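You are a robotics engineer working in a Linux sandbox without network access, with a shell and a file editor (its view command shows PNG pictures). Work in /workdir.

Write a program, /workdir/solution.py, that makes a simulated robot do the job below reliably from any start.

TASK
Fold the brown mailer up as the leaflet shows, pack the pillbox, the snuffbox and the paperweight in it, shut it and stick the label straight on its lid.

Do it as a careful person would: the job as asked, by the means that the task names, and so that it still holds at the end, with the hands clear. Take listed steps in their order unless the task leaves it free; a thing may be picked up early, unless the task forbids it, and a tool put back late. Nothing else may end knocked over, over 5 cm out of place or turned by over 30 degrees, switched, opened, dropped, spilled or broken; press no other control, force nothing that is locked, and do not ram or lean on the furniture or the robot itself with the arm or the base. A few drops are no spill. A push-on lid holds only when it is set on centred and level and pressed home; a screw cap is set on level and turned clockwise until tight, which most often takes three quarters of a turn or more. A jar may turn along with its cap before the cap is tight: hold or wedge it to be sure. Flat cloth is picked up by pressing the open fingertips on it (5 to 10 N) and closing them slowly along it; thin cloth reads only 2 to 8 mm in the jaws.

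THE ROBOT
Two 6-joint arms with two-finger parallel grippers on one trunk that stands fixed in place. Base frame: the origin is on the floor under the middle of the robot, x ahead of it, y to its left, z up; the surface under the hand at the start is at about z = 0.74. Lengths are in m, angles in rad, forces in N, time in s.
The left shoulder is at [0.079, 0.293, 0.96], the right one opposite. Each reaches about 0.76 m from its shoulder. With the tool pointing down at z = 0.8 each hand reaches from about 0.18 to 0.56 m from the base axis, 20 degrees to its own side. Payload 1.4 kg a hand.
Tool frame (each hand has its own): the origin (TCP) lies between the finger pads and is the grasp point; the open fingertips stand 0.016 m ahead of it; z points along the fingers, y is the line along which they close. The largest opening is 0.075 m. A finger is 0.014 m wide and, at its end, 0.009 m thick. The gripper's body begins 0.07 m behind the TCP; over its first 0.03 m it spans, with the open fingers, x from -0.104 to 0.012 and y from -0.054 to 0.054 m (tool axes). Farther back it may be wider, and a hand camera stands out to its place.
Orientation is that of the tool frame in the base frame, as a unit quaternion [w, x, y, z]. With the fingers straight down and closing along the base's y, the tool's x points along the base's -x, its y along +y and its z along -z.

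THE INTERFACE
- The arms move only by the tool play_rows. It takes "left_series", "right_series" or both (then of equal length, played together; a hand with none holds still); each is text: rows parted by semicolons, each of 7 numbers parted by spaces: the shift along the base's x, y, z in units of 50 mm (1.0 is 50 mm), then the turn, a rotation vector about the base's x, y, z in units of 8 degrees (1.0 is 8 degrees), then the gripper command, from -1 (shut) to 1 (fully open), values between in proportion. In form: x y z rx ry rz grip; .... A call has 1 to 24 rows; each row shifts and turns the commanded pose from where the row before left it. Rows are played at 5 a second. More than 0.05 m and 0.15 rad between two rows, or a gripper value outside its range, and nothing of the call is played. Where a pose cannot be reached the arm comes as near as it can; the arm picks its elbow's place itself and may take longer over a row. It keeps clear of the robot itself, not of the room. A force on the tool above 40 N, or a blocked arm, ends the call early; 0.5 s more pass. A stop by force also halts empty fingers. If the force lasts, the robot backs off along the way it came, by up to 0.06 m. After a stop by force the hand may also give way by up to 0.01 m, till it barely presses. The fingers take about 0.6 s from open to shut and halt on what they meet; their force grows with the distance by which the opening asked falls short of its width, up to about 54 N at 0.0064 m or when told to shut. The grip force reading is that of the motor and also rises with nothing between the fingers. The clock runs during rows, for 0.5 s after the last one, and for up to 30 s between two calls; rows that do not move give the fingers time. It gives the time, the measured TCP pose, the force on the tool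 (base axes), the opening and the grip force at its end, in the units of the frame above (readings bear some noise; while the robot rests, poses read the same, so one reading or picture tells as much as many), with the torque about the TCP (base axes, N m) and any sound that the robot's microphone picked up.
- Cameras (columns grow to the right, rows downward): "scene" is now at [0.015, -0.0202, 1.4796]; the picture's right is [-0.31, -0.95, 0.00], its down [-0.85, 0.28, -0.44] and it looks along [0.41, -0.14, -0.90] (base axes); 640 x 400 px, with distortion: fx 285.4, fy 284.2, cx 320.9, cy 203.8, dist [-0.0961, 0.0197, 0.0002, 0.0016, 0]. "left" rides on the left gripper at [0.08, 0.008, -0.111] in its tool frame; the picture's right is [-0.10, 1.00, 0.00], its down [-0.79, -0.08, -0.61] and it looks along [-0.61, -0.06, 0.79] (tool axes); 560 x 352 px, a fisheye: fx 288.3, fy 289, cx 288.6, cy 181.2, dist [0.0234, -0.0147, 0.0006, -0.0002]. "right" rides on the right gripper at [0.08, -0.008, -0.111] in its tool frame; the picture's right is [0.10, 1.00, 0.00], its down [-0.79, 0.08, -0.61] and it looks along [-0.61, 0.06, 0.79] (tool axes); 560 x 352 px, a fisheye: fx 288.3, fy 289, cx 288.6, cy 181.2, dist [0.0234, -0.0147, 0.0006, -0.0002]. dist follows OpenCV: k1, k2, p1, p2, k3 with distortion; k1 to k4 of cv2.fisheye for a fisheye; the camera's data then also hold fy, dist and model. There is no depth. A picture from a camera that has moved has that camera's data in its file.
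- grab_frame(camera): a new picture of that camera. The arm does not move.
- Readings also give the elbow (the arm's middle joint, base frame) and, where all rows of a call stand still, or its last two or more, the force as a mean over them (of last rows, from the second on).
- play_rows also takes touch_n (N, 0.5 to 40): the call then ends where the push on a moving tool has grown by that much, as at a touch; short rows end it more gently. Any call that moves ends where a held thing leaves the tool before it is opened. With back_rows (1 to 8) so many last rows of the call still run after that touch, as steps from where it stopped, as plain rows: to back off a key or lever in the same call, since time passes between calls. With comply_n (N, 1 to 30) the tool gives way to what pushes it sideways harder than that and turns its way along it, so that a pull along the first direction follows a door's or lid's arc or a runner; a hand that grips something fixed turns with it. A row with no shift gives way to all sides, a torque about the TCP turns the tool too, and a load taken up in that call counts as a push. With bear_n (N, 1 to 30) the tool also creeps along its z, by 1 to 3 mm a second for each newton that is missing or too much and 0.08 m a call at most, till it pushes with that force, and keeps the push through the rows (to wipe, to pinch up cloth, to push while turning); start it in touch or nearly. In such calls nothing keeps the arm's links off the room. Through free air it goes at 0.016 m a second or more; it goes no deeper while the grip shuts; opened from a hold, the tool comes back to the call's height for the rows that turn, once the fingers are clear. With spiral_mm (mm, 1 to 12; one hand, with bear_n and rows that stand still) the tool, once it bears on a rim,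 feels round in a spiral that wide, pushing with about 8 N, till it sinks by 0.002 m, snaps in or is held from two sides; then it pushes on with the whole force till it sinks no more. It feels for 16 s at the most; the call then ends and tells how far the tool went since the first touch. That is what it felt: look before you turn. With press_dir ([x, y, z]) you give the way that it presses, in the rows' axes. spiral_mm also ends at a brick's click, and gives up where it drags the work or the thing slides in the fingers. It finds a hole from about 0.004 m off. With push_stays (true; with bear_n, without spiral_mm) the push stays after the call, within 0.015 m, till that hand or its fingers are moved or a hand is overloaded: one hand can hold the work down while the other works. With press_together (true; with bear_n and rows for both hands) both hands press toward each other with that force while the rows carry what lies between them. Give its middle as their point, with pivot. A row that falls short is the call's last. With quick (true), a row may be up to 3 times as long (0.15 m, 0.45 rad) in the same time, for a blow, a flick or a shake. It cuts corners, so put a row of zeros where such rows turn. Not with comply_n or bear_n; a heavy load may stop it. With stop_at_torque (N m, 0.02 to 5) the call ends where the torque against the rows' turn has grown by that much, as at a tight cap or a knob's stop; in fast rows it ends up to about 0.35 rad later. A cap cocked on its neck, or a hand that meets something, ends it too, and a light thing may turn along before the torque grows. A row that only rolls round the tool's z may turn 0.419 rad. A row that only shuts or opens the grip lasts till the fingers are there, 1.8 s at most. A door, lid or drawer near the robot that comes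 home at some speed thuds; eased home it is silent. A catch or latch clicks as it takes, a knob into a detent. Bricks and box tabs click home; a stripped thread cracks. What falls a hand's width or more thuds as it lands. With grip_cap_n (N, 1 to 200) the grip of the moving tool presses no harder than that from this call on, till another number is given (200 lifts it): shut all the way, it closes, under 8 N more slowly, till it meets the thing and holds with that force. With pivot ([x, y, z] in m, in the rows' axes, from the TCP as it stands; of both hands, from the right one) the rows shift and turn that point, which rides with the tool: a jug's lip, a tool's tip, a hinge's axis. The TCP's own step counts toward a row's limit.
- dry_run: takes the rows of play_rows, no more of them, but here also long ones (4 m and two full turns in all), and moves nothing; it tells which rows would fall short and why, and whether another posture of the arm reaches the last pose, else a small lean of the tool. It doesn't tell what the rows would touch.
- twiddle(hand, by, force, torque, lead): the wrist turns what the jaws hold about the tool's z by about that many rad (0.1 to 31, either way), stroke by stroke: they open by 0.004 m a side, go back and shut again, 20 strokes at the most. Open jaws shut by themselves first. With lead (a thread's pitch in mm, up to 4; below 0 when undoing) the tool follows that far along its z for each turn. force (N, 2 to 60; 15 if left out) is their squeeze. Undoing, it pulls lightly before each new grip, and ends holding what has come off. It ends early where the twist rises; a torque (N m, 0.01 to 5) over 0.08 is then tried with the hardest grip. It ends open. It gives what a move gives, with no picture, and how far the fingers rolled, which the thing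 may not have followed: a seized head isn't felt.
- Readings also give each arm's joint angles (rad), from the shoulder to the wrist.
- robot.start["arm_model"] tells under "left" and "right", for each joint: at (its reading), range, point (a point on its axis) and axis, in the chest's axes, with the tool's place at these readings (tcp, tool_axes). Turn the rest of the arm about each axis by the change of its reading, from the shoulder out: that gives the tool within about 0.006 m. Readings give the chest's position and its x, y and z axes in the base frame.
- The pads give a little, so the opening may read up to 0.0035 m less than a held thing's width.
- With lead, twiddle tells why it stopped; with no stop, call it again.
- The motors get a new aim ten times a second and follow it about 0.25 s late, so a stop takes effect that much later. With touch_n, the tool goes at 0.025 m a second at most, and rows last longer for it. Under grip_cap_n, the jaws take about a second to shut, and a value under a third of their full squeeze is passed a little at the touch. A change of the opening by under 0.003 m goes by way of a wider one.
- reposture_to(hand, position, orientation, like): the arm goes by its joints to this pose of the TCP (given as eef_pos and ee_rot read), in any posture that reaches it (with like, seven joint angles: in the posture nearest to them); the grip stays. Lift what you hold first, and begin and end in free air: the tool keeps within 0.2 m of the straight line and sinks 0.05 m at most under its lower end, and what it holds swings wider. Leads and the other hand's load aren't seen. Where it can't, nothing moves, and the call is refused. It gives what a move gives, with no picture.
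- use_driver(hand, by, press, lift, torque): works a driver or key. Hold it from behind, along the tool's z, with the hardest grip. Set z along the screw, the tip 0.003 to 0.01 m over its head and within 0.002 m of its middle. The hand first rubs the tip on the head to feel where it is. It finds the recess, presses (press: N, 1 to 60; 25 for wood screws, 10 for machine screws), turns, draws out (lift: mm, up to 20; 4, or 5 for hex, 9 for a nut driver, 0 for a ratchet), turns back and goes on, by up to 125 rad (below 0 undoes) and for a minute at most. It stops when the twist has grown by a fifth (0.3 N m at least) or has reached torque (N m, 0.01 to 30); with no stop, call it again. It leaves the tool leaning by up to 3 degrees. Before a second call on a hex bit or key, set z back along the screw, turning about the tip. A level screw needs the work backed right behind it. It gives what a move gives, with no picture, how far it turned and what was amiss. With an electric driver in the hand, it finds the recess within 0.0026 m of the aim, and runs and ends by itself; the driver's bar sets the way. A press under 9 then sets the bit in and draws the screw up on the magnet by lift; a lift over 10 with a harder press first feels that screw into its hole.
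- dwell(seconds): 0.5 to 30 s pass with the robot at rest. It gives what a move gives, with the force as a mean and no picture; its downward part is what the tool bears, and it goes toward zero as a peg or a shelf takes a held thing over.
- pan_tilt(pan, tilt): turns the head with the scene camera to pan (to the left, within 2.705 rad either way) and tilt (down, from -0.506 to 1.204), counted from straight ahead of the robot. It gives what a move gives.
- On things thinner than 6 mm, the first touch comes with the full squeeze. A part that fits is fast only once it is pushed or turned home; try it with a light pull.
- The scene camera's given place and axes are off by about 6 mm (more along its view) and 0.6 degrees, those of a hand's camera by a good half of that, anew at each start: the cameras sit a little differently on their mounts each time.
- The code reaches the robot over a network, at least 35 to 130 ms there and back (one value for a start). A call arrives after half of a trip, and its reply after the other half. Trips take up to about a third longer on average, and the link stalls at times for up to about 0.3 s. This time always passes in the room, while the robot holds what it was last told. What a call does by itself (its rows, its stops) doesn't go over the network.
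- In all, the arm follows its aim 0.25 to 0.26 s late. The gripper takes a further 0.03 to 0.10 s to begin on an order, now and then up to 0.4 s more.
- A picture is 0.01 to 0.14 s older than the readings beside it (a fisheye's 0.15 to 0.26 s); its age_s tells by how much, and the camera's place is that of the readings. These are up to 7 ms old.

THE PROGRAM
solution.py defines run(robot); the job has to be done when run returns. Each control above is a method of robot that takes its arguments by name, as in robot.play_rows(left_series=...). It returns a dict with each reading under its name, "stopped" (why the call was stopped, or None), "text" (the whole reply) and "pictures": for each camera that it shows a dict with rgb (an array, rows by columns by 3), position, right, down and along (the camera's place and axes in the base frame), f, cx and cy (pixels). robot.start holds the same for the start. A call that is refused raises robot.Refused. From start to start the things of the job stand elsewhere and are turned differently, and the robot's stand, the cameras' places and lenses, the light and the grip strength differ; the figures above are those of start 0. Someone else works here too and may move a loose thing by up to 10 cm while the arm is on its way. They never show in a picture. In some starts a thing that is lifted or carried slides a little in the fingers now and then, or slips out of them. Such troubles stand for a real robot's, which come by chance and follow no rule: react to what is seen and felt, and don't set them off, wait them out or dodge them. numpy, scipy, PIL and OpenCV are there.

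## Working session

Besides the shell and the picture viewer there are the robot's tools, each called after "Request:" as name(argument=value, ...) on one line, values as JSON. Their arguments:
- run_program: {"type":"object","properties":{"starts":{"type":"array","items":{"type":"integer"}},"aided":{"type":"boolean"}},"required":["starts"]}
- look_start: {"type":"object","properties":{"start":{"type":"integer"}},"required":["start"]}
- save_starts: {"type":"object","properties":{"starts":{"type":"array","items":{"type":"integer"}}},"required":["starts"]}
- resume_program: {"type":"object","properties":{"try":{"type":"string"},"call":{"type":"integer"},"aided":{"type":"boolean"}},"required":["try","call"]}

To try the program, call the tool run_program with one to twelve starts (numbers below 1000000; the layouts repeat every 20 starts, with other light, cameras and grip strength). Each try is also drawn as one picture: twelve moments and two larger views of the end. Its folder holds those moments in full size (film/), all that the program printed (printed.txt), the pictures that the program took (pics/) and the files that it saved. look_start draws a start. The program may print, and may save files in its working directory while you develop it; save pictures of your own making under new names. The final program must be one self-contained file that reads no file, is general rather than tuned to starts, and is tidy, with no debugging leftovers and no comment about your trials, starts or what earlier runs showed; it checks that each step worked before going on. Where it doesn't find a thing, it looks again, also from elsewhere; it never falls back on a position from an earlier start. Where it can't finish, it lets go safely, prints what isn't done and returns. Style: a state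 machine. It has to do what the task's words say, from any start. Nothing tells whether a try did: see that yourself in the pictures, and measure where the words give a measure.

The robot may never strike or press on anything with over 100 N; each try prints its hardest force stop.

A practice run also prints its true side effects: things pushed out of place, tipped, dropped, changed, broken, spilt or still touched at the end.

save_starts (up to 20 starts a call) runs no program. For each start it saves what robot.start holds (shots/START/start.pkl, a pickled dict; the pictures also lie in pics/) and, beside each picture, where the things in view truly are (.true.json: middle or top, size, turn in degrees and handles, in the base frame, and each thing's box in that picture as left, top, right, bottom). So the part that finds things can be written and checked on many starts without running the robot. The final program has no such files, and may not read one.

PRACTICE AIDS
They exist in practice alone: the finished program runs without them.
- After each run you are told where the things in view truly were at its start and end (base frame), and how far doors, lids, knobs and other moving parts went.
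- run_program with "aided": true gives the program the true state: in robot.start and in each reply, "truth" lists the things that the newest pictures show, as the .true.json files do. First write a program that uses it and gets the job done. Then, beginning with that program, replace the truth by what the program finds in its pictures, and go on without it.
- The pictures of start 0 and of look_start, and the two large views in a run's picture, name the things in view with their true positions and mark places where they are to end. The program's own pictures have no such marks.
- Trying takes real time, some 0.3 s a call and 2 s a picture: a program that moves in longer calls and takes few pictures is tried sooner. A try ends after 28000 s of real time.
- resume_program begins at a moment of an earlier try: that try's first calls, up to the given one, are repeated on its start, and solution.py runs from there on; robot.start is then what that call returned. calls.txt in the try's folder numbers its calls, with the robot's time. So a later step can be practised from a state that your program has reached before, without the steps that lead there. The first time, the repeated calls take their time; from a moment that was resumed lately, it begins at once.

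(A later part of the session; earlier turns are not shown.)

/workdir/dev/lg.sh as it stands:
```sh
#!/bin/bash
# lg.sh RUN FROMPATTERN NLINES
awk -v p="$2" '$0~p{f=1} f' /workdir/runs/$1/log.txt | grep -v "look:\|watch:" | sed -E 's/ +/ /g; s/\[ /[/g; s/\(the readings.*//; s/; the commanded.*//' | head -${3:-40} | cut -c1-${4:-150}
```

View /tmp/a3.png

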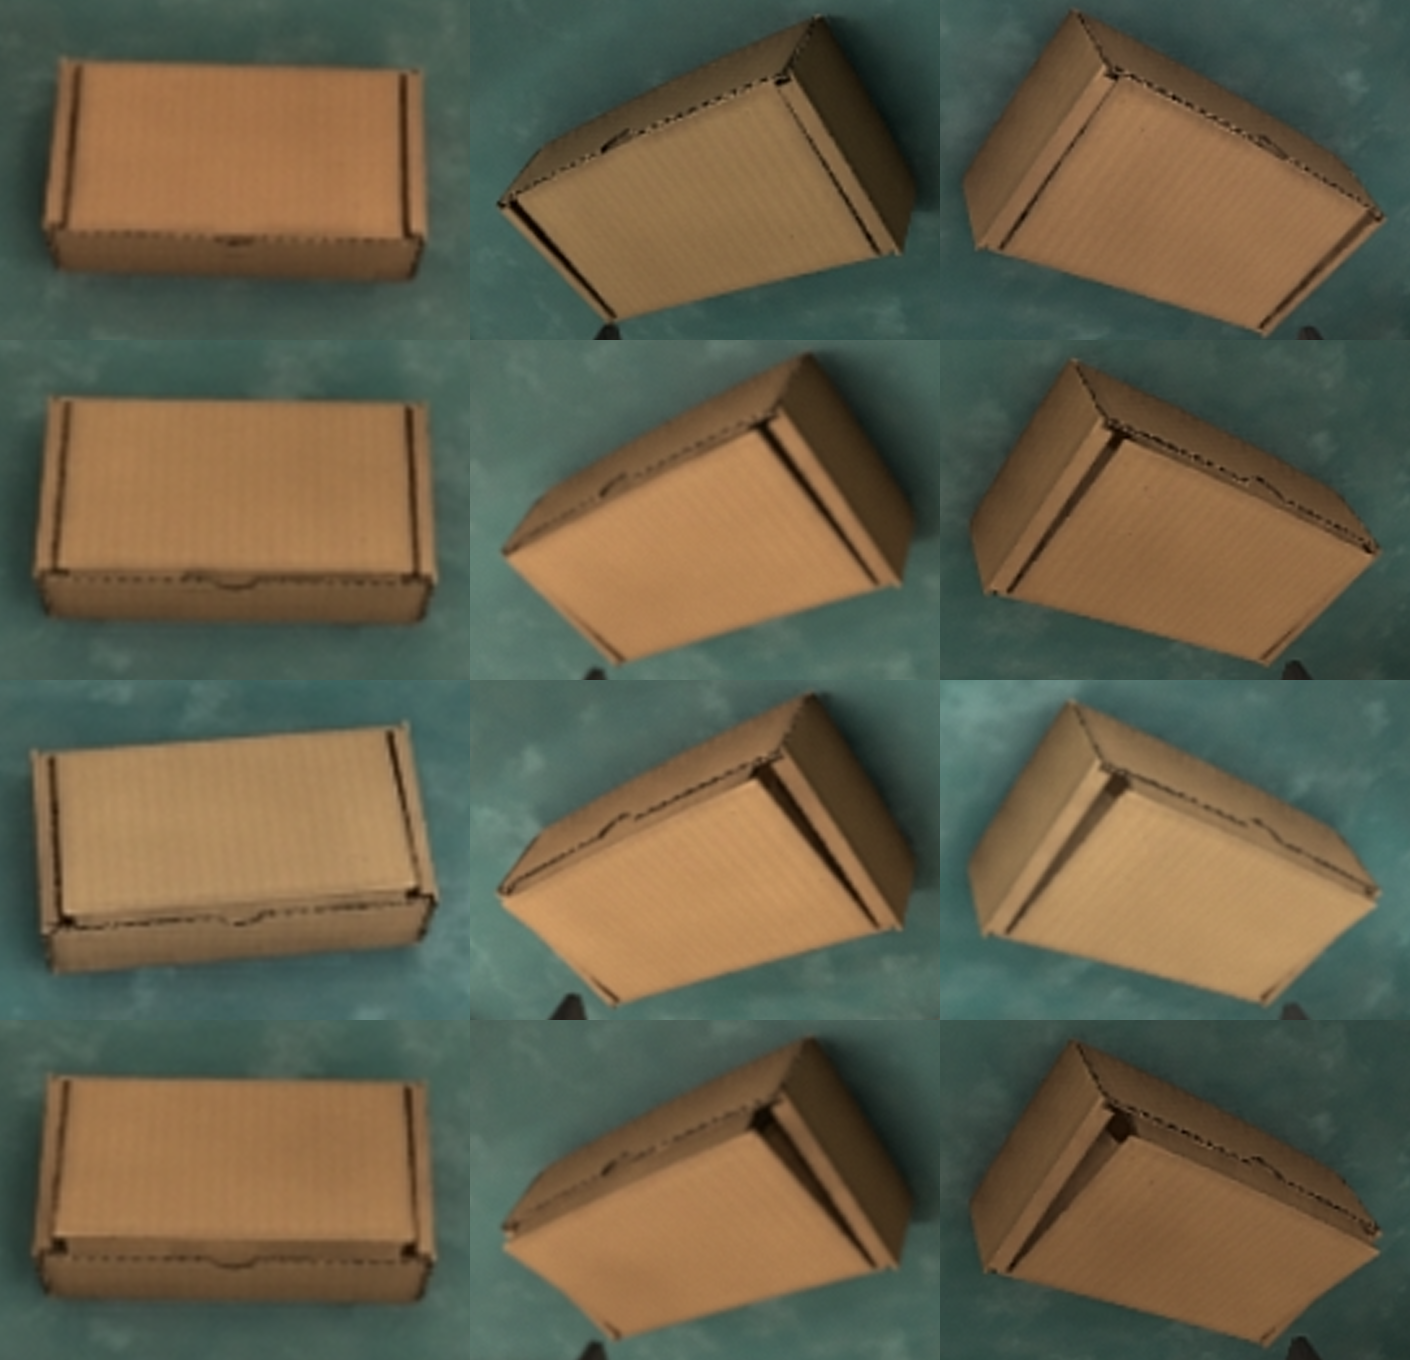

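```bash
cd /workdir; sed -n '/^class View/,/^def fit_mount/p' src/a_base.py; cat src/e_moves.py
```

```text
class View:
    """A picture with its lens and the pose of its camera. Its colours are balanced by those of the table."""

    def __init__(self, picture, pose, name):
        self.rgb = np.asarray(picture['rgb'])
        self.height, self.width = self.rgb.shape[:2]
        self.focal = np.array([picture['f'], picture.get('fy', picture['f'])], float)
        self.centre = np.array([picture['cx'], picture['cy']], float) - 0.5
        self.dist = np.array(picture.get('dist', np.zeros(5)), float)
        self.fisheye = picture.get('model') == 'fisheye'
        self.pose, self.name = pose, name
        smooth = gaussian_filter(self.rgb.astype(np.float32), (0.5, 0.5, 0))
        sparse = smooth[::4, ::4].reshape(-1, 3)
        green = sparse[sparse[:, 1] > 1.15 * sparse[:, 0] + 3]
        if len(green) > 300:
            smooth *= TABLE_COLOUR / np.median(green, axis=0)
        self.light = smooth.sum(axis=2) + 12
        self.warmth = smooth[..., 0] - smooth[..., 1]
        self.red = self.warmth / self.light
        self.yellow = (smooth[..., 1] - smooth[..., 2]) / self.light
        self.card = (self.red > 0.025) & (self.red < 0.17) & (self.yellow > 0.03) & (self.yellow < 0.2)
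        self.table = (self.red < -0.05) & (self.yellow < 0.13)
        tint = self.red + self.yellow
        plain = (np.abs(self.red) < 0.035) & (tint < 0.06)
        robot = cv2.dilate(cv2.erode(np.uint8(plain & (self.light < 330)), np.ones((4, 4))), np.ones((7, 7)))
        kind = (self.card & (tint > 0.085)) * 1.0 - (self.table | plain & (self.light > 400))
        self.layers = np.float32(np.dstack([tint, np.log(self.light), kind, robot]))

    def project(self, points, pose=None):
        X = (pose or self.pose).local(points)
        d = self.dist
        if self.fisheye:
            r = np.hypot(X[..., 0], X[..., 1]) + 1e-12
            angle = np.arctan2(r, X[..., 2])
            a2 = angle * angle
            xy = X[..., :2] * (angle * (1 + a2 * (d[0] + a2 * (d[1] + a2 * (d[2] + a2 * d[3])))) / r)[..., None]
        else:
            z = np.maximum(X[..., 2], 1e-3)
            a, b = X[..., 0] / z, X[..., 1] / z
            r2 = np.minimum(a * a + b * b, 4)
            k = 1 + r2 * (d[0] + r2 * (d[1] + r2 * d[4]))
            xy = np.stack([a * k + 2 * d[2] * a * b + d[3] * (r2 + 2 * a * a),
                           b * k + d[2] * (r2 + 2 * b * b) + 2 * d[3] * a * b], axis=-1)
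        return xy * self.focal + self.centre

    def rays(self, pixels):
        K = np.array([[self.focal[0], 0, self.centre[0]], [0, self.focal[1], self.centre[1]], [0, 0, 1]])
        undistort = cv2.fisheye.undistortPoints if self.fisheye else cv2.undistortPoints
        xy = undistort(np.asarray(pixels, float).reshape(-1, 1, 2), K, self.dist).reshape(-1, 2)
        return unit(np.c_[xy, np.ones(len(xy))]) @ self.pose.R.T

    def on_level(self, pixels, z):
        """Where the rays of these pixels meet the level plane at height z."""
        rays = self.rays(pixels)
        return self.pose.p + rays * ((z - self.pose.p[2]) / rays[:, 2])[:, None]

    def sample(self, image, pixels, outside=0.0):
        return map_coordinates(np.asarray(image, np.float32), [pixels[..., 1], pixels[..., 0]], order=1, cval=outside)

    def normals(self, points, tangents, pose=None):
        """Pixels of edge points, and the unit normals of their edges in the picture."""
        pixels = self.project(points, pose)
        along = self.project(points + 1e-4 * tangents, pose) - pixels
        along /= np.linalg.norm(along, axis=1, keepdims=True) + 1e-12
        return pixels, np.c_[along[:, 1], -along[:, 0]]


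def finger_outline():
    """Points and tangents of the open fingers' outline as a hand's own camera sees it."""
    corner, knee = np.array([5.1, 3.5, 0]), np.array([7.1, 5.6, -21])
    edges = [(corner, knee, np.linspace(0.2, 0.9, 12)),
             (corner * (1, 0, 1), corner, np.linspace(0.35, 0.65, 4)),
             (np.array([-29.4, 0, -34]), np.array([-8, 0, -4]), np.linspace(0, 1, 12))]
    points = np.vstack([a + t[:, None] * (b - a) for a, b, t in edges]) * MM + (0, OPENING / 2, 0)
    tangents = np.vstack([np.tile(unit(b - a), (len(t), 1)) for a, b, t in edges])
    return np.vstack([points, points * (1, -1, 1)]), np.vstack([tangents, tangents * (-1, 1, -1)])


def fit_mount(views, given):


# ------------------------------------------------------------ basic moves

class Side:
    """The mailer's frame as one hand sees it, in mm: u towards the lid, w out to that hand's side, z up.

    An attitude is (yaw, lean along u, lean along w), in degrees; yaw 90 has the hand's camera outwards.
    A fourth angle, if given, pitches the hand so placed towards the lid.
    """

    def __init__(self, box, hand):
        self.box, self.hand, self.sign = box, hand, SIDE[hand]

    def pose(self, point, att):
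        yaw, ahead, out, pitch = (*att, 0)[:4]
        axes = attitude(-self.sign * yaw, np.hypot(ahead, out), np.degrees(np.arctan2(self.sign * out, ahead)))
        return self.box * Pose(np.multiply(point, (MM, self.sign * MM, MM)), about(EY, pitch) @ axes)

    def vector(self, parts):
        return self.box.R @ np.multiply(parts, (1, self.sign, 1))

    def wrench(self, push, lever=(0, 0, 0)):
        """Force and torque at the tip point for a push that acts `lever` away from it."""
        return np.r_[self.vector(push), np.cross(self.vector(lever) * MM, self.vector(push))]

    def leg(self, point, att, push=(0, 0, 0), gap=None):
        return Leg(self.pose(point, att), None if gap is None else gap * MM, self.wrench(push))

    def reach(self, att, direction):
        """How far the shut, rounded fingertips stand out from the tip point in this direction."""
        x, y, z = self.pose((0, 0, 0), att).R.T @ self.vector(direction)
        return 2 * abs(x) + 4.5 * abs(y) + 3 * (1 - z)

    def local(self, point):
        return self.box.local(point) * (1, self.sign, 1) / MM


def tilted(yaw, lean):
    """The attitude of a hand that leans towards its camera, so that its two fingertips stay level."""
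    return yaw, -lean * cosd(yaw), lean * sind(yaw)


def hold_down(rig, side, point, att, force=24.0, gap=0, height=70):
    """Press on the card with the fingertips."""
    point, push = np.array(point, float), -force * EZ if np.isscalar(force) else force
    rows = rig.swing(side.hand, side.pose(point + height * EZ, att), gap * MM)
    rows += rig.line(side.hand, [side.leg(point + 12 * EZ, att)], after=rows[-1])
    rows += rig.line(side.hand, [side.leg(point, att), side.leg(point, att, push)], 0.04, after=rows[-1])
    return rig.play({side.hand: rows})


def let_up(rig, hand, shift):
    """Rows that take the push off and draw the hand back."""
    return rig.line(hand, [Leg(None, push=NO_PUSH), rig.aimed(hand).shifted(shift)], 0.12)


def stroke(rig, hand, legs, speed=0.06, spin=35.0):
    """Move one hand through legs while the other, if it holds the card down, takes up its sideways push."""
    rows = {hand: rig.line(hand, legs, speed, spin)}
    holder, before = rig.row[OTHER[hand]], rig.row[hand].push[:3]
    if holder.push[2] < -5:
        lever = rig.aimed(hand).p - rig.aimed(OTHER[hand]).p
        change = [row.push[:3] - before for row in rows[hand]]
        rows[OTHER[hand]] = [holder._replace(push=holder.push - np.r_[0.35 * c[:2], 0, 0, 0, 0.45 * np.cross(lever, c)[2]]) for c in change]
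    return rig.play(rows)


DRAG_FOLLOWS = 0.82
FLAT_HOLDS = [((u, 80, CARD), (8, ahead, 10)) for ahead in (0, -10, 10) for u in (80, 115, 45, 15)]
STRIP_HOLDS = [((-22, 188, CARD), (yaw, ahead, 14)) for ahead in (0, 8, -8) for yaw in (8, 20)]


def drag_blank(rig, box, goal, holds):
    """Press on the card with both hands and draw it to the goal. It slips, so the hands go a little farther.

    Each hand takes the first of the holds, each a point and an attitude, that leaves it room.
    """
    step, above, legs = box.step_to(goal) / DRAG_FOLLOWS, {}, {}
    count = 1 + int(abs(step[5]) / 0.15)
    for hand in HANDS:
        way = [Side(box.nudged(step * k / count), hand) for k in range(count + 1)]
        point, att = max(holds, key=lambda hold: min(0.04, rig.room(hand, [way[0].pose(*hold), way[-1].pose(*hold)])))
        above[hand] = rig.swing(hand, way[0].pose(point + 70 * EZ, att), 0)
        stops = [side.leg(point, att, -7 * EZ) for side in way]
        rubs = [np.r_[3.5 * unit(b.pose.p - a.pose.p + 1e-9), 0, 0, 0] for a, b in zip(stops, stops[1:])]
        legs[hand] = [way[0].leg(point + 10 * EZ, att), way[0].leg(point, att), stops[0]]
        legs[hand] += [stop._replace(push=stop.push + rub) for stop, rub in zip(stops, rubs[:1] + rubs)]
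        legs[hand] += [stops[-1], Leg(None, push=NO_PUSH), way[-1].pose(point + 15 * EZ, att), way[-1].pose(np.add(point, (-15, 25, 60)), att)]
    rig.play(above)
    return rig.play(rig.together(legs, 0.06))


def slide_box(rig, box, goal):
    """Clamp the shut box between the hands by its side walls and slide it to the goal."""
    step, legs, above = box.step_to(goal), {}, {}
    count, wall = 1 + int(abs(step[5]) / 0.15), np.array([0, 100, 32])
    for hand in HANDS:
        way = [Side(box.nudged(step * k / count), hand) for k in range(count + 1)]
        first, last = way[0], way[-1]
        att = max(((yaw, ahead, 16) for ahead in (0, -8, 8, -15, 15) for yaw in (8, 0, 16)),
                  key=lambda att: min(0.02, rig.room(hand, [first.pose(wall + 15 * EY, att), last.pose(wall + 15 * EY, att)])))
        above[hand] = rig.swing(hand, first.pose(wall + (0, 15, 71), att), 0)
        clamps = [side.leg(wall + 5 * EY, att, -5 * EY) for side in way]
        rubs = [np.r_[1.5 * unit(b.pose.p - a.pose.p + 1e-9), 0, 0, 0] for a, b in zip(clamps, clamps[1:])]
        legs[hand] = [first.leg(wall + (0, 15, 11), att), first.leg(wall + 13 * EY, att), clamps[0]]
        legs[hand] += [clamp._replace(push=clamp.push + rub) for clamp, rub in zip(clamps, rubs[:1] + rubs)]
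        legs[hand] += [clamps[-1], *(last.leg(wall + way_out, att) for way_out in ((0, 8, 1), (0, 18, 5), (0, 20, 61)))]
    rig.play(above)
    return rig.play(rig.together(legs, 0.05))
```

```bash
cd /workdir; for s in 80 87 88; do echo "--- $s"; dev/lg.sh 091_start$s "== (place_box|pack_things).*XXX|block_box" 400 170 | sed -E 's/ L?R?[FB]e=[0-9]+//g; s/ [LR][oti]=[0-9]+//g' | awk '/== shut_lid/{n++} n<1' | grep -v "fly:\|unblock" ; done
```

```text
--- 80
 412 block_box:5 r[-35 105 28] d[-1 -1 0] g0 | F=89 B=88 Rw=1 | (402.9 2.8 0.0)
 413 fold_wing:11 l[55 114 108] d[0 0 1] g35 | F=89 B=88 Rw=1 | (403.0 2.7 -0.0)
 414 fold_wing:12 l[55 114 107] d[-1 0 2] g2 | F=89 B=88 lid=1 Rw=1 | (403.0 2.7 -0.0)
 415 fold_wing:13 l[55 114 107] d[0 0 2] g2 | F=89 B=88 lid=1 Rw=1 | (403.0 2.7 -0.0)
 416 fold_wing:14 l[36 69 112] d[6 -6 -3] g2 | F=89 B=87 lid=-1 tuck=-15 Lw=145 Rw=1 | (396.9 3.9 4.0) t1
 418 fold_wing:16 l[29 89 109] d[-1 -3 0] g1 | F=89 B=87 lid=2 tuck=-4 Lw=92 Rw=1 | (403.0 2.8 1.2)
 419 fold_wing:17 l[-8 88 143] d[-2 0 0] g23 | F=89 B=87 lid=1 tuck=-4 Lw=86 Rw=1 | (403.0 2.8 1.2)
 SEEN q323 1.6s F=89 B=88 Lw=84 (395.8 0.7 1.3) err(-7 -2 0.1) 
== fold_wings from call 411 t=840 real=1483: F=89 B=87 lid=1 tuck=-4 Lw=86 Rw=1 | (403.0 2.7 1.2)
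 426 block_box:5 l[-35 105 29] d[-1 -1 -1] g0 | F=89 B=87 lid=1 tuck=-4 Lw=86 Rw=1 | (403.0 2.4 1.3)
 427 fold_wing:11 r[55 113 109] d[1 1 0] g35 | F=89 B=87 lid=1 tuck=-4 Lw=86 Rw=1 | (403.0 2.3 1.2)
 428 fold_wing:12 r[55 113 107] d[1 1 2] g2 | F=89 B=87 lid=2 tuck=-4 Lw=86 | (403.0 2.3 1.2)
 429 fold_wing:13 r[56 113 107] d[1 1 2] g2 | F=89 B=87 lid=2 tuck=-4 Lw=86 | (403.0 2.3 1.2)
 430 fold_wing:14 r[37 70 116] d[6 -6 -6] g2 | F=89 B=87 tuck=-16 Lw=86 Rw=143 | (397.3 2.0 -2.6) t2
 432 fold_wing:16 r[30 88 109] d[-1 -2 1] g1 | F=89 B=87 lid=3 tuck=-5 Lw=86 Rw=91 | (402.4 2.9 -0.3)
 433 fold_wing:17 r[-9 88 142] d[1 0 0] g23 | F=89 B=87 lid=1 tuck=-5 Lw=86 Rw=85 | (402.3 2.7 -0.3)
 SEEN q338 1.7s F=88 B=86 Lw=84 Rw=86 (395.2 -1.0 -0.4) err(-7 -4 -0.1) 
== fold_wings from call 425 t=878 real=1556: F=89 B=87 lid=1 tuck=-5 Lw=86 Rw=85 | (402.4 2.7 -0.3)
 440 fold_tuck:11 r[62 35 164] d[0 0 0] g43 | F=89 B=86 lid=1 tuck=-5 Lw=86 Rw=85 | (402.3 2.9 -0.2)
 441 fold_tuck:12 r[62 35 164] d[0 0 0] g1 | F=89 B=86 lid=3 tuck=1 Lw=86 Rw=85 | (404.0 2.6 -0.1)
 442 fold_tuck:13 r[62 35 164] d[0 0 0] g1 | F=89 B=86 lid=3 tuck=1 Lw=86 Rw=85 | (404.0 2.6 -0.1)
 443 fold_tuck:14 r[56 35 155] d[-2 0 2] g1 | F=89 B=84 lid=4 tuck=82 Lw=86 Rw=85 | (404.0 2.4 -0.1)
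 445 fold_tuck:16 r[58 37 161] d[-1 -2 0] g1 | F=89 B=84 lid=3 tuck=48 Lw=86 Rw=85 | (402.0 2.4 -0.6)
 446 fold_tuck:17 r[57 36 161] d[-1 -1 0] g29 | F=89 B=84 lid=1 tuck=46 Lw=86 Rw=85 | (402.0 2.4 -0.6)
 447 fold_tuck:18 r[12 34 205] d[1 1 1] g29 | F=89 B=84 lid=1 tuck=46 Lw=86 Rw=85 | (402.0 2.4 -0.6)
 SEEN q341 1.6s F=88 B=84 tuck=46 Lw=84 Rw=86 (395.4 -0.6 -0.5) err(-7 -3 0.1) 
== fold_tuck from call 439 t=905 real=1603: F=89 B=84 lid=1 tuck=46 Lw=86 Rw=85 | (402.0 2.4 -0.6)
 453 wedge_tuck:12 r[76 6 187] d[-2 -1 0] g53 | F=89 B=84 lid=1 tuck=46 Lw=86 Rw=85 | (402.0 2.4 -0.6)
 454 wedge_tuck:13 r[43 4 127] d[-17 1 4] g31 | F=89 B=85 lid=6 tuck=137 Lw=86 Rw=85 | (402.0 2.4 -0.6)
 455 close_lid:13 r[-18 8 81] d[7 -3 12] g32 | F=89 B=91 lid=54 tuck=138 Lw=88 Rw=88 | (398.0 -0.9 -1.2)
 456 close_lid:17 r[-25 8 67] d[0 -3 2] g32 | F=89 B=91 lid=68 tuck=136 Lw=88 Rw=88 | (397.0 -1.1 -1.2)
 457 close_lid:21 r[-39 7 57] d[-8 -2 0] g43 | F=89 B=91 lid=91 tuck=88 Lw=89 Rw=89 | (395.1 -1.4 -1.7)
 459 close_lid:26 r[-45 6 116] d[-2 -1 2] g43 | F=89 B=91 lid=91 tuck=88 Lw=89 Rw=89 | (395.1 -1.3 -1.7)
 SEEN q368 4.2s F=88 B=91 lid=83 tuck=87 (388.6 -4.2 -1.8) err(-7 -3 -0.1) lid 82/91
--- 87
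 387 block_box:5 r[-36 105 31] d[0 -1 -3] g0 | F=89 B=86 lid=8 tuck=-1 Rw=1 | (392.0 -1.6 0.6)
 388 fold_wing:11 l[50 114 110] d[2 0 -1] g35 | F=89 B=86 lid=8 tuck=-1 Rw=1 | (391.9 -1.6 0.7)
 389 fold_wing:12 l[52 115 110] d[0 -1 0] g2 | F=89 B=86 lid=4 tuck=-1 Lw=-1 Rw=1 | (391.0 -1.1 1.2)
 390 fold_wing:13 l[52 115 110] d[0 -1 0] g1 | F=89 B=86 lid=4 tuck=-1 Rw=1 | (390.9 -1.1 1.2)
 391 fold_wing:14 l[33 73 113] d[5 -9 -4] g2 | F=89 B=83 lid=5 tuck=-15 Lw=142 Rw=1 | (383.2 0.2 5.8) t1
 393 fold_wing:16 l[27 92 109] d[-2 -6 0] g1 | F=89 B=83 lid=6 tuck=-1 Lw=90 Rw=1 | (388.0 -1.0 3.6)
 394 fold_wing:17 l[-13 90 144] d[0 -2 -1] g24 | F=89 B=83 lid=8 tuck=-1 Lw=85 Rw=1 | (388.0 -0.9 3.6)
 SEEN q328 1.7s F=89 B=82 lid=9 Lw=83 (390.5 4.2 3.4) err(2 5 -0.2) 
== fold_wings from call 386 t=815 real=1474: F=89 B=83 lid=8 tuck=-1 Lw=85 Rw=1 | (388.0 -1.0 3.6)
 401 block_box:5 l[-37 104 28] d[1 0 0] g0 | F=89 B=83 lid=8 tuck=-1 Lw=85 Rw=1 | (388.9 -2.1 4.2)
 402 fold_wing:11 r[56 113 110] d[1 1 0] g35 | F=89 B=83 lid=8 tuck=-1 Lw=85 Rw=1 | (388.6 -2.0 3.9)
 403 fold_wing:12 r[58 114 110] d[-1 0 -1] g2 | F=89 B=83 lid=8 tuck=-1 Lw=85 | (388.1 -2.2 3.7)
 404 fold_wing:13 r[58 114 110] d[-1 0 -1] g2 | F=89 B=83 lid=8 tuck=-1 Lw=85 | (388.1 -2.2 3.7)
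 405 fold_wing:14 r[41 69 116] d[3 -6 -6] g1 | F=89 B=83 lid=4 tuck=-14 Lw=85 Rw=145 | (383.7 -3.4 0.9) t1
 407 fold_wing:16 r[32 90 111] d[-2 -4 -2] g2 | F=89 B=83 lid=6 tuck=-14 Lw=85 Rw=92 | (389.0 -2.7 2.4)
 408 fold_wing:17 r[-6 89 142] d[-1 -1 1] g23 | F=88 B=83 lid=6 tuck=-1 Lw=85 Rw=86 | (389.0 -2.8 2.4)
 SEEN q331 1.6s F=88 B=82 lid=10 Lw=83 Rw=87 (391.6 1.0 2.2) err(3 4 -0.2) 
== fold_wings from call 400 t=854 real=1543: F=88 B=83 lid=8 tuck=-1 Lw=85 Rw=86 | (389.0 -2.7 2.4)
 415 fold_tuck:11 r[56 37 165] d[-1 -2 -1] g43 | F=88 B=83 lid=8 tuck=-1 Lw=85 Rw=86 | (389.0 -2.7 2.5)
 416 fold_tuck:12 r[56 37 164] d[0 -2 0] g1 | F=88 B=83 lid=10 Lw=85 Rw=86 | (389.1 -2.7 2.9)
 417 fold_tuck:13 r[56 37 164] d[0 -2 0] g1 | F=88 B=83 lid=10 Lw=85 Rw=86 | (389.1 -2.7 2.9)
 418 fold_tuck:14 r[47 38 154] d[1 -3 4] g1 | F=88 B=83 lid=14 tuck=76 Lw=85 Rw=86 | (390.7 -2.7 3.3) t2
 420 fold_tuck:16 r[50 38 162] d[1 -3 0] g1 | F=88 B=83 lid=10 tuck=42 Lw=85 Rw=86 | (390.1 -2.7 2.8)
 421 fold_tuck:17 r[50 38 162] d[0 -3 0] g29 | F=88 B=83 lid=10 tuck=42 Lw=85 Rw=86 | (390.1 -2.7 2.8)
 422 fold_tuck:18 r[5 36 206] d[1 -1 -1] g29 | F=88 B=83 lid=10 tuck=42 Lw=85 Rw=86 | (390.1 -2.7 2.8)
 SEEN q348 1.6s F=88 B=81 lid=13 tuck=41 Lw=83 Rw=87 (392.7 0.7 2.3) err(2 4 -0.4) 
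== fold_tuck from call 414 t=880 real=1590: F=88 B=83 lid=10 tuck=42 Lw=85 Rw=86 | (390.2 -3.0 2.6)
 428 wedge_tuck:12 r[63 4 188] d[-2 1 -2] g53 | F=88 B=83 lid=10 tuck=42 Lw=85 Rw=86 | (390.2 -2.8 2.7)
 429 wedge_tuck:13 r[9 0 133] d[5 5 -7] g32 | F=88 B=83 lid=50 tuck=48 Lw=87 Rw=87 | (390.2 -2.8 2.6)
 430 wedge_tuck:18 r[14 5 128] d[0 0 -2] g25 | F=88 B=83 lid=54 tuck=46 Lw=88 Rw=88 | (402.1 -6.1 6.2)
 431 close_lid:13 r[-40 18 77] d[24 -13 26] g25 | F=88 B=91 lid=76 tuck=45 Lw=88 Rw=88 | (403.2 -6.1 6.5)
 432 close_lid:17 r[-39 16 57] d[10 -11 17] g25 | F=90 B=91 lid=85 tuck=56 Lw=89 Rw=89 | (409.1 -3.3 7.3)
 433 close_lid:21 r[-49 15 63] d[2 -10 -6] g43 | F=91 B=91 lid=87 tuck=28 Lw=89 Rw=89 | (413.4 -1.6 8.6)
 435 close_lid:26 r[-46 9 116] d[-1 -4 1] g43 | F=91 B=91 lid=57 tuck=34 Lw=88 Rw=88 | (414.7 -0.1 8.2)
 SEEN q329 3.9s F=88 B=91 lid=57 tuck=30 (417.1 3.2 7.6) err(2 3 -0.5) 
--- 88
 411 block_box:5 r[-35 104 28] d[-1 0 0] g0 | F=89 B=88 Rw=1 | (402.2 3.6 0.7)
 412 fold_wing:11 l[54 113 110] d[-1 1 -1] g35 | F=89 B=88 Rw=1 | (402.0 3.6 0.6)
 413 fold_wing:12 l[54 114 110] d[-1 0 0] g1 | F=89 B=88 lid=1 Lw=1 Rw=1 | (404.0 4.2 0.0)
 414 fold_wing:13 l[54 114 110] d[-1 0 0] g1 | F=89 B=88 lid=1 Lw=1 Rw=1 | (404.0 4.2 0.0)
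 415 fold_wing:14 l[37 70 114] d[3 -7 -5] g2 | F=89 B=88 lid=-2 tuck=-14 Lw=146 Rw=1 | (399.3 4.7 3.4) t1
 417 fold_wing:16 l[28 88 110] d[-2 -2 -1] g2 | F=89 B=87 lid=1 tuck=-1 Lw=92 Rw=1 | (403.3 3.6 1.5)
 418 fold_wing:17 l[-11 88 142] d[0 0 0] g24 | F=89 B=87 lid=1 tuck=-1 Lw=87 Rw=1 | (403.3 3.6 1.6)
 SEEN q312 1.6s F=89 B=88 Lw=85 (395.3 0.4 1.3) err(-8 -3 -0.2) 
== fold_wings from call 410 t=847 real=1459: F=89 B=87 lid=1 tuck=-1 Lw=87 Rw=1 | (403.4 3.6 1.5)
 425 block_box:5 l[-36 105 28] d[0 -1 0] g0 | F=89 B=87 tuck=-1 Lw=87 Rw=1 | (404.0 2.6 1.8)
 426 fold_wing:11 r[55 115 107] d[0 -1 2] g36 | F=89 B=87 tuck=-1 Lw=87 Rw=1 | (404.0 2.6 1.8)
 427 fold_wing:12 r[53 114 105] d[1 0 5] g2 | F=89 B=87 lid=2 tuck=-1 Lw=87 | (403.9 2.6 1.7)
 428 fold_wing:13 r[53 114 105] d[1 0 5] g2 | F=89 B=87 lid=2 tuck=-1 Lw=87 | (403.8 2.6 1.6)
 429 fold_wing:14 r[34 72 113] d[8 -8 -3] g2 | F=89 B=86 lid=-1 tuck=-13 Lw=87 Rw=143 | (396.2 0.2 -3.3) t2
 431 fold_wing:16 r[28 89 107] d[0 -3 2] g1 | F=89 B=86 lid=2 tuck=-1 Lw=87 Rw=91 | (402.6 2.0 -0.3)
 432 fold_wing:17 r[-10 88 142] d[0 0 1] g24 | F=89 B=86 lid=1 tuck=-1 Lw=87 Rw=85 | (402.3 1.8 -0.3)
 SEEN q322 1.5s F=89 B=86 Lw=85 Rw=85 (393.9 -2.6 -0.6) err(-8 -4 -0.3) 
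== fold_wings from call 424 t=886 real=1530: F=89 B=86 lid=1 tuck=-1 Lw=87 Rw=85 | (402.4 1.8 -0.3)
 439 fold_tuck:11 r[62 35 165] d[-2 0 -1] g43 | F=89 B=85 lid=1 tuck=-1 Lw=87 Rw=85 | (402.3 1.8 -0.3)
 440 fold_tuck:12 r[60 35 163] d[0 0 0] g2 | F=89 B=86 lid=3 tuck=3 Lw=87 Rw=85 | (403.7 1.8 -0.4)
 441 fold_tuck:13 r[61 35 164] d[0 0 0] g2 | F=89 B=86 lid=3 tuck=3 Lw=87 Rw=85 | (403.7 1.8 -0.4)
 442 fold_tuck:14 r[55 36 154] d[-2 -1 3] g2 | F=89 B=84 lid=4 tuck=82 Lw=87 Rw=85 | (404.0 1.8 -0.6)
 444 fold_tuck:16 r[57 36 160] d[-2 -1 1] g1 | F=89 B=84 lid=3 tuck=48 Lw=87 Rw=85 | (403.0 1.8 0.0)
 445 fold_tuck:17 r[57 36 160] d[-2 -1 1] g30 | F=89 B=84 lid=1 tuck=46 Lw=87 Rw=85 | (403.0 1.8 0.0)
 446 fold_tuck:18 r[12 35 205] d[-1 0 0] g30 | F=89 B=84 lid=1 tuck=46 Lw=87 Rw=85 | (403.0 1.8 0.0)
 SEEN q325 1.7s F=89 B=84 tuck=46 Lw=85 Rw=85 (395.0 -2.5 -0.3) err(-8 -4 -0.3) 
== fold_tuck from call 438 t=912 real=1581: F=89 B=84 lid=1 tuck=46 Lw=87 Rw=85 | (403.0 1.6 0.0)
 452 wedge_tuck:12 r[72 5 188] d[1 0 -1] g52 | F=89 B=84 lid=1 tuck=46 Lw=87 Rw=85 | (403.0 1.7 0.0)
 453 wedge_tuck:13 r[42 5 126] d[-16 0 5] g32 | F=89 B=85 lid=5 tuck=138 Lw=87 Rw=85 | (403.0 1.8 -0.0)
 454 close_lid:13 r[-15 7 84] d[5 -2 9] g32 | F=89 B=91 lid=43 tuck=142 Lw=88 Rw=88 | (391.0 -0.7 -0.0)
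 455 close_lid:17 r[-19 6 74] d[-5 -1 -5] g32 | F=89 B=91 lid=54 tuck=143 Lw=88 Rw=88 | (391.0 -0.7 -0.0)
 456 close_lid:20 r[-21 6 71] d[-3 -1 -3] g32 | F=89 B=91 lid=55 tuck=142 Lw=88 Rw=88 | (391.0 -0.7 -0.0)
 457 close_lid:21 r[-21 -3 81] d[-27 8 -24] g44 | F=89 B=91 lid=56 tuck=128 Lw=88 Rw=88 | (397.8 8.4 0.8)
 [call 459] stopped in row 6 (right hand): the held thing left the tool
 462 close_lid:26 r[-43 3 121] d[-5 2 -3] g43 | F=89 B=91 lid=39 tuck=86 Lw=87 Rw=87 | (381.2 2.1 -1.4)
 462 close_lid:26 r[-43 3 121] d[-5 2 -3] g43 | F=89 B=91 lid=39 tuck=86 Lw=87 Rw=87 | (381.2 2.1 -1.4)
 SEEN q347 4.1s F=90 B=91 lid=32 tuck=83 (372.3 -3.1 -1.9) err(-8 -4 -0.2) 
```

```bash
cd /workdir; for s in 81 82 83 84 85 86 89 90 92; do echo "--- $s"; dev/lg.sh 091_start$s "== fold_tuck" 400 170 | sed -E 's/ L?R?[FB]e=[0-9]+//g; s/ [LR][oti]=[0-9]+//g; s/wedge_tuck/w/; s/close_lid/c/' | awk '/SEEN/{n++} n<1' | grep -v "fly:\|unblock\|w:12\|c:26" | cut -c1-120 ; done; grep "Rw=\|lid=" runs/091_start87/log.txt | grep "==" | cut -c1-70 | head -30
```

```text
--- 81
== fold_tuck from call 419 t=859 real=1491: F=89 B=83 lid=4 tuck=45 Lw=86 Rw=83 | (400.4 53.2 2.1)
 434 w:13 r[39 3 127] d[-17 2 3] g31 | F=89 B=84 lid=10 tuck=136 Lw=86 Rw=83 | (400.3 53.0 2.2)
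 435 c:13 r[-19 6 81] d[8 -1 13] g32 | F=89 B=91 lid=53 tuck=140 Lw=88 Rw=88 | (395.1 49.8 0.6)
 [call 436] stopped in row 4 (right hand): the held thing left the tool
 439 c:17 r[-26 5 67] d[1 0 2] g32 | F=89 B=91 lid=68 tuck=132 Lw=88 Rw=88 | (397.1 51.9 1.2)
 439 c:17 r[-26 5 67] d[1 0 2] g32 | F=89 B=91 lid=68 tuck=132 Lw=88 Rw=88 | (397.1 51.9 1.2)
 440 c:21 r[-44 10 57] d[-3 -5 0] g43 | F=89 B=91 lid=91 tuck=88 Lw=89 Rw=89 | (395.8 50.7 0.7)
--- 82
== fold_tuck from call 437 t=883 real=1563: F=89 B=84 lid=1 tuck=46 Lw=85 Rw=86 | (401.0 1.7 0.0)
 452 w:13 r[43 5 129] d[-17 0 2] g31 | F=89 B=85 lid=6 tuck=136 Lw=85 Rw=86 | (401.0 1.9 0.0)
 453 c:13 r[-20 9 81] d[8 -4 13] g32 | F=89 B=91 lid=56 tuck=136 Lw=88 Rw=88 | (396.9 -0.9 -0.8)
 454 c:17 r[-27 9 67] d[1 -4 3] g32 | F=89 B=91 lid=69 tuck=133 Lw=88 Rw=88 | (395.0 -2.1 -1.2)
 455 c:21 r[-40 10 58] d[-7 -5 -1] g43 | F=89 B=91 lid=91 tuck=88 Lw=89 Rw=89 | (393.0 -2.4 -1.8)
--- 83
== fold_tuck from call 430 t=871 real=1529: F=89 B=83 lid=6 tuck=44 Lw=87 Rw=85 | (404.8 4.6 -0.8)
 445 w:13 r[38 6 125] d[-18 -1 4] g32 | F=89 B=84 lid=12 tuck=136 Lw=87 Rw=85 | (404.7 4.7 -0.8)
 446 c:13 r[-18 8 78] d[8 -3 14] g32 | F=89 B=91 lid=56 tuck=139 Lw=88 Rw=88 | (402.1 1.3 -1.5)
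 447 c:17 r[-23 8 67] d[-1 -3 2] g32 | F=89 B=91 lid=66 tuck=138 Lw=88 Rw=88 | (401.9 0.9 -1.7)
 448 c:21 r[-40 8 57] d[-8 -3 0] g43 | F=89 B=91 lid=91 tuck=89 Lw=89 Rw=89 | (400.1 2.8 -1.9)
--- 84
== fold_tuck from call 434 t=907 real=1571: F=89 B=86 lid=1 tuck=46 Lw=86 Rw=85 | (395.6 -8.6 -0.3)
 449 w:13 r[39 6 127] d[-14 -1 4] g32 | F=89 B=86 lid=5 tuck=137 Lw=86 Rw=85 | (395.7 -8.6 -0.4)
 450 c:13 r[-18 9 83] d[7 -4 11] g32 | F=89 B=91 lid=53 tuck=137 Lw=88 Rw=88 | (394.0 -10.1 -0.5)
 451 c:17 r[-25 9 68] d[0 -4 1] g31 | F=89 B=91 lid=67 tuck=135 Lw=88 Rw=88 | (394.0 -10.1 -0.5)
 452 c:21 r[-43 11 58] d[-5 -6 -1] g43 | F=89 B=91 lid=91 tuck=89 Lw=89 Rw=89 | (391.7 -10.4 -0.9)
--- 85
== fold_tuck from call 420 t=891 real=1546: F=88 B=83 lid=6 tuck=44 Lw=84 Rw=84 | (395.6 1.7 2.1)
 435 w:13 r[37 3 127] d[-17 2 2] g32 | F=88 B=83 lid=12 tuck=136 Lw=84 Rw=84 | (395.6 1.9 2.1)
 436 c:13 r[-19 5 81] d[8 0 13] g32 | F=88 B=91 lid=56 tuck=137 Lw=88 Rw=88 | (394.6 0.2 2.1)
 437 c:17 r[-25 5 68] d[0 0 1] g32 | F=88 B=91 lid=67 tuck=136 Lw=88 Rw=88 | (394.1 -0.4 1.7)
 438 c:21 r[-41 6 59] d[-7 -1 -1] g44 | F=88 B=91 lid=91 tuck=88 Lw=89 Rw=89 | (392.7 -0.8 1.3)
--- 86
== fold_tuck from call 407 t=853 real=1503: F=89 B=85 lid=1 tuck=46 Lw=85 Rw=86 | (379.4 -9.6 -0.3)
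 422 w:13 r[39 3 130] d[-12 2 2] g31 | F=89 B=86 lid=6 tuck=134 Lw=85 Rw=86 | (379.3 -9.6 -0.3)
 423 c:13 r[-21 7 85] d[8 -2 11] g32 | F=89 B=91 lid=54 tuck=133 Lw=88 Rw=88 | (376.2 -12.6 -0.8)
 [call 424] stopped in row 4 (right hand): the held thing left the tool
 427 c:17 r[-30 5 68] d[3 0 2] g31 | F=89 B=91 lid=69 tuck=125 Lw=88 Rw=88 | (379.0 -10.6 -1.3)
 427 c:17 r[-30 5 68] d[3 0 2] g31 | F=89 B=91 lid=69 tuck=125 Lw=88 Rw=88 | (379.0 -10.6 -1.3)
 428 c:21 r[-47 11 59] d[0 -6 -1] g43 | F=88 B=91 lid=91 tuck=88 Lw=89 Rw=89 | (376.9 -11.7 -1.5)
--- 89
== fold_tuck from call 425 t=875 real=1537: F=89 B=82 lid=14 tuck=38 Lw=86 Rw=84 | (394.1 44.7 1.3)
 MOVED brown mailer 33 mm [0.427, 0.048, 0.741] -81.0 0 call 440
 MOVED pillbox 40 mm [0.441, -0.013, 0.754] 91.0 0 call 440
 MOVED snuffbox 32 mm [0.411, 0.044, 0.754] 98.0 0 call 440
 MOVED paperweight 24 mm [0.414, 0.109, 0.754] -107.0 0 call 440
 440 w:13 r[21 9 119] d[-11 -4 6] g31 | F=89 B=82 lid=62 tuck=44 Lw=88 Rw=88 | (427.2 48.2 9.0)
 441 c:13 r[-29 21 62] d[20 -16 30] g31 | F=89 B=91 lid=81 tuck=40 Lw=89 Rw=89 | (428.8 48.2 9.0)
 442 c:17 r[-32 20 44] d[12 -15 23] g31 | F=90 B=91 lid=85 tuck=50 Lw=89 Rw=89 | (430.4 49.1 9.0)
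 443 c:21 r[-56 22 42] d[9 -17 16] g43 | F=92 B=91 lid=86 tuck=51 Lw=89 Rw=89 | (434.7 50.8 10.4) t3
--- 90
== fold_tuck from call 426 t=858 real=1507: F=89 B=84 lid=1 tuck=46 Lw=86 Rw=86 | (405.0 -12.4 -0.6)
 441 w:13 r[42 5 129] d[-14 0 3] g31 | F=89 B=85 lid=5 tuck=136 Lw=86 Rw=86 | (405.0 -12.3 -0.6)
 442 c:13 r[-21 8 83] d[9 -3 12] g31 | F=89 B=91 lid=54 tuck=135 Lw=88 Rw=88 | (401.1 -14.8 -1.2)
 443 c:17 r[-31 8 65] d[4 -3 5] g32 | F=89 B=91 lid=71 tuck=131 Lw=88 Rw=88 | (400.1 -15.7 -1.7)
 444 c:21 r[-46 10 59] d[-1 -5 -2] g43 | F=88 B=91 lid=91 tuck=88 Lw=89 Rw=89 | (398.2 -15.8 -2.0)
--- 92
== fold_tuck from call 477 t=994 real=1731: F=90 B=88 lid=1 tuck=44 Lw=86 Rw=86 | (382.0 31.4 0.6)
 492 w:13 r[37 6 134] d[-8 -1 -1] g31 | F=90 B=88 lid=6 tuck=127 Lw=86 Rw=86 | (381.9 31.4 0.6)
 493 w:18 r[39 8 129] d[-10 -3 4] g28 | F=90 B=89 lid=2 tuck=137 Lw=86 Rw=86 | (381.5 31.1 0.3)
 494 c:13 r[-16 11 90] d[4 -6 6] g31 | F=90 B=91 lid=39 tuck=144 Lw=87 Rw=87 | (366.0 30.1 -1.2)
 495 c:17 r[-19 10 77] d[-6 -5 -6] g26 | F=90 B=91 lid=52 tuck=151 Lw=88 Rw=88 | (365.0 30.1 -1.2)
 496 c:20 r[-23 12 70] d[-3 -7 0] g32 | F=89 B=91 lid=56 tuck=143 Lw=88 Rw=88 | (364.8 30.1 -1.3)
 MOVED brown mailer 23 mm [0.38, 0.048, 0.741] -90.0 0 call 497
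 MOVED pillbox 24 mm [0.393, -0.021, 0.754] 143.0 0 call 497
 MOVED snuffbox 24 mm [0.367, 0.049, 0.754] -90.0 0 call 497
 MOVED paperweight 24 mm [0.392, 0.105, 0.754] -131.0 0 call 497
 [call 497] stopped in row 10 (right hand): the held thing left the tool
 500 c:21 r[-26 -4 79] d[-21 9 -22] g45 | F=89 B=91 lid=60 tuck=121 Lw=88 Rw=88 | (374.0 46.8 -1.2)
 500 c:21 r[-26 -4 79] d[-21 9 -22] g45 | F=89 B=91 lid=60 tuck=121 Lw=88 Rw=88 | (374.0 46.8 -1.2)
== lift_back_wall from call 100 t=182 real=335: B=27 Rw=1 | (300.0 21.
== raise_back_wall from call 115 t=222 real=418: B=149 lid=21 LBe=-33 
== make_room from call 127 t=246 real=467: B=149 lid=11 tuck=1 LBe=-24
== lift_front_wall from call 135 t=290 real=552: F=42 B=75 lid=9 tuck=
== raise_front_wall from call 153 t=326 real=620: F=87 B=75 lid=9 tuck
== fold_ears from call 166 t=377 real=706: F=83 B=82 lid=9 tuck=1 LFe=
== fold_ears from call 183 t=426 real=797: F=82 B=81 lid=9 tuck=1 LFe=
== fold_sides from call 200 t=454 real=850: F=87 B=87 lid=9 tuck=-2 LF
== fold_sides from call 214 t=481 real=899: F=87 B=87 lid=9 tuck=-1 LF
== fold_sides from call 226 t=493 real=921: F=87 B=87 lid=9 tuck=-1 LF
== fold_sides from call 233 t=520 real=966: F=87 B=86 lid=9 tuck=-1 LF
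== fold_sides from call 245 t=561 real=1049: F=87 B=86 lid=9 tuck=-1 L
== fold_sides from call 268 t=588 real=1097: F=87 B=86 lid=9 tuck=-1 L
== fold_sides from call 280 t=616 real=1147: F=87 B=86 lid=9 tuck=-1 L
== fold_sides from call 292 t=661 real=1217: F=87 B=86 lid=9 tuck=-1 L
== pack_things from call 317 t=692 real=1263: F=87 B=86 lid=8 tuck=-1 
== pack_things from call 335 t=720 real=1307: F=87 B=86 lid=8 tuck=-1 
== pack_things from call 353 t=759 real=1361: F=87 B=86 lid=8 tuck=-1 
== pack_things from call 375 t=763 real=1367: F=87 B=86 lid=8 tuck=-1 
== place_box from call 377 t=778 real=1397: F=89 B=86 lid=8 tuck=-1 LF
== fold_wings from call 386 t=815 real=1474: F=89 B=83 lid=8 tuck=-1 L
== fold_wings from call 400 t=854 real=1543: F=88 B=83 lid=8 tuck=-1 L
== fold_tuck from call 414 t=880 real=1590: F=88 B=83 lid=10 tuck=42 L
== shut_lid from call 427 t=913 real=1654: F=91 B=91 lid=57 tuck=34 LF
== shut_lid from call 440 t=954 real=1719: F=91 B=91 lid=55 tuck=36 LF
== shut_lid from call 453 t=969 real=1740: F=91 B=91 lid=55 tuck=36 LF
== shut_lid from call 465 t=982 real=1760: F=91 B=91 lid=55 tuck=36 LF
== shut_lid from call 477 t=995 real=1779: F=91 B=91 lid=55 tuck=36 LF
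```

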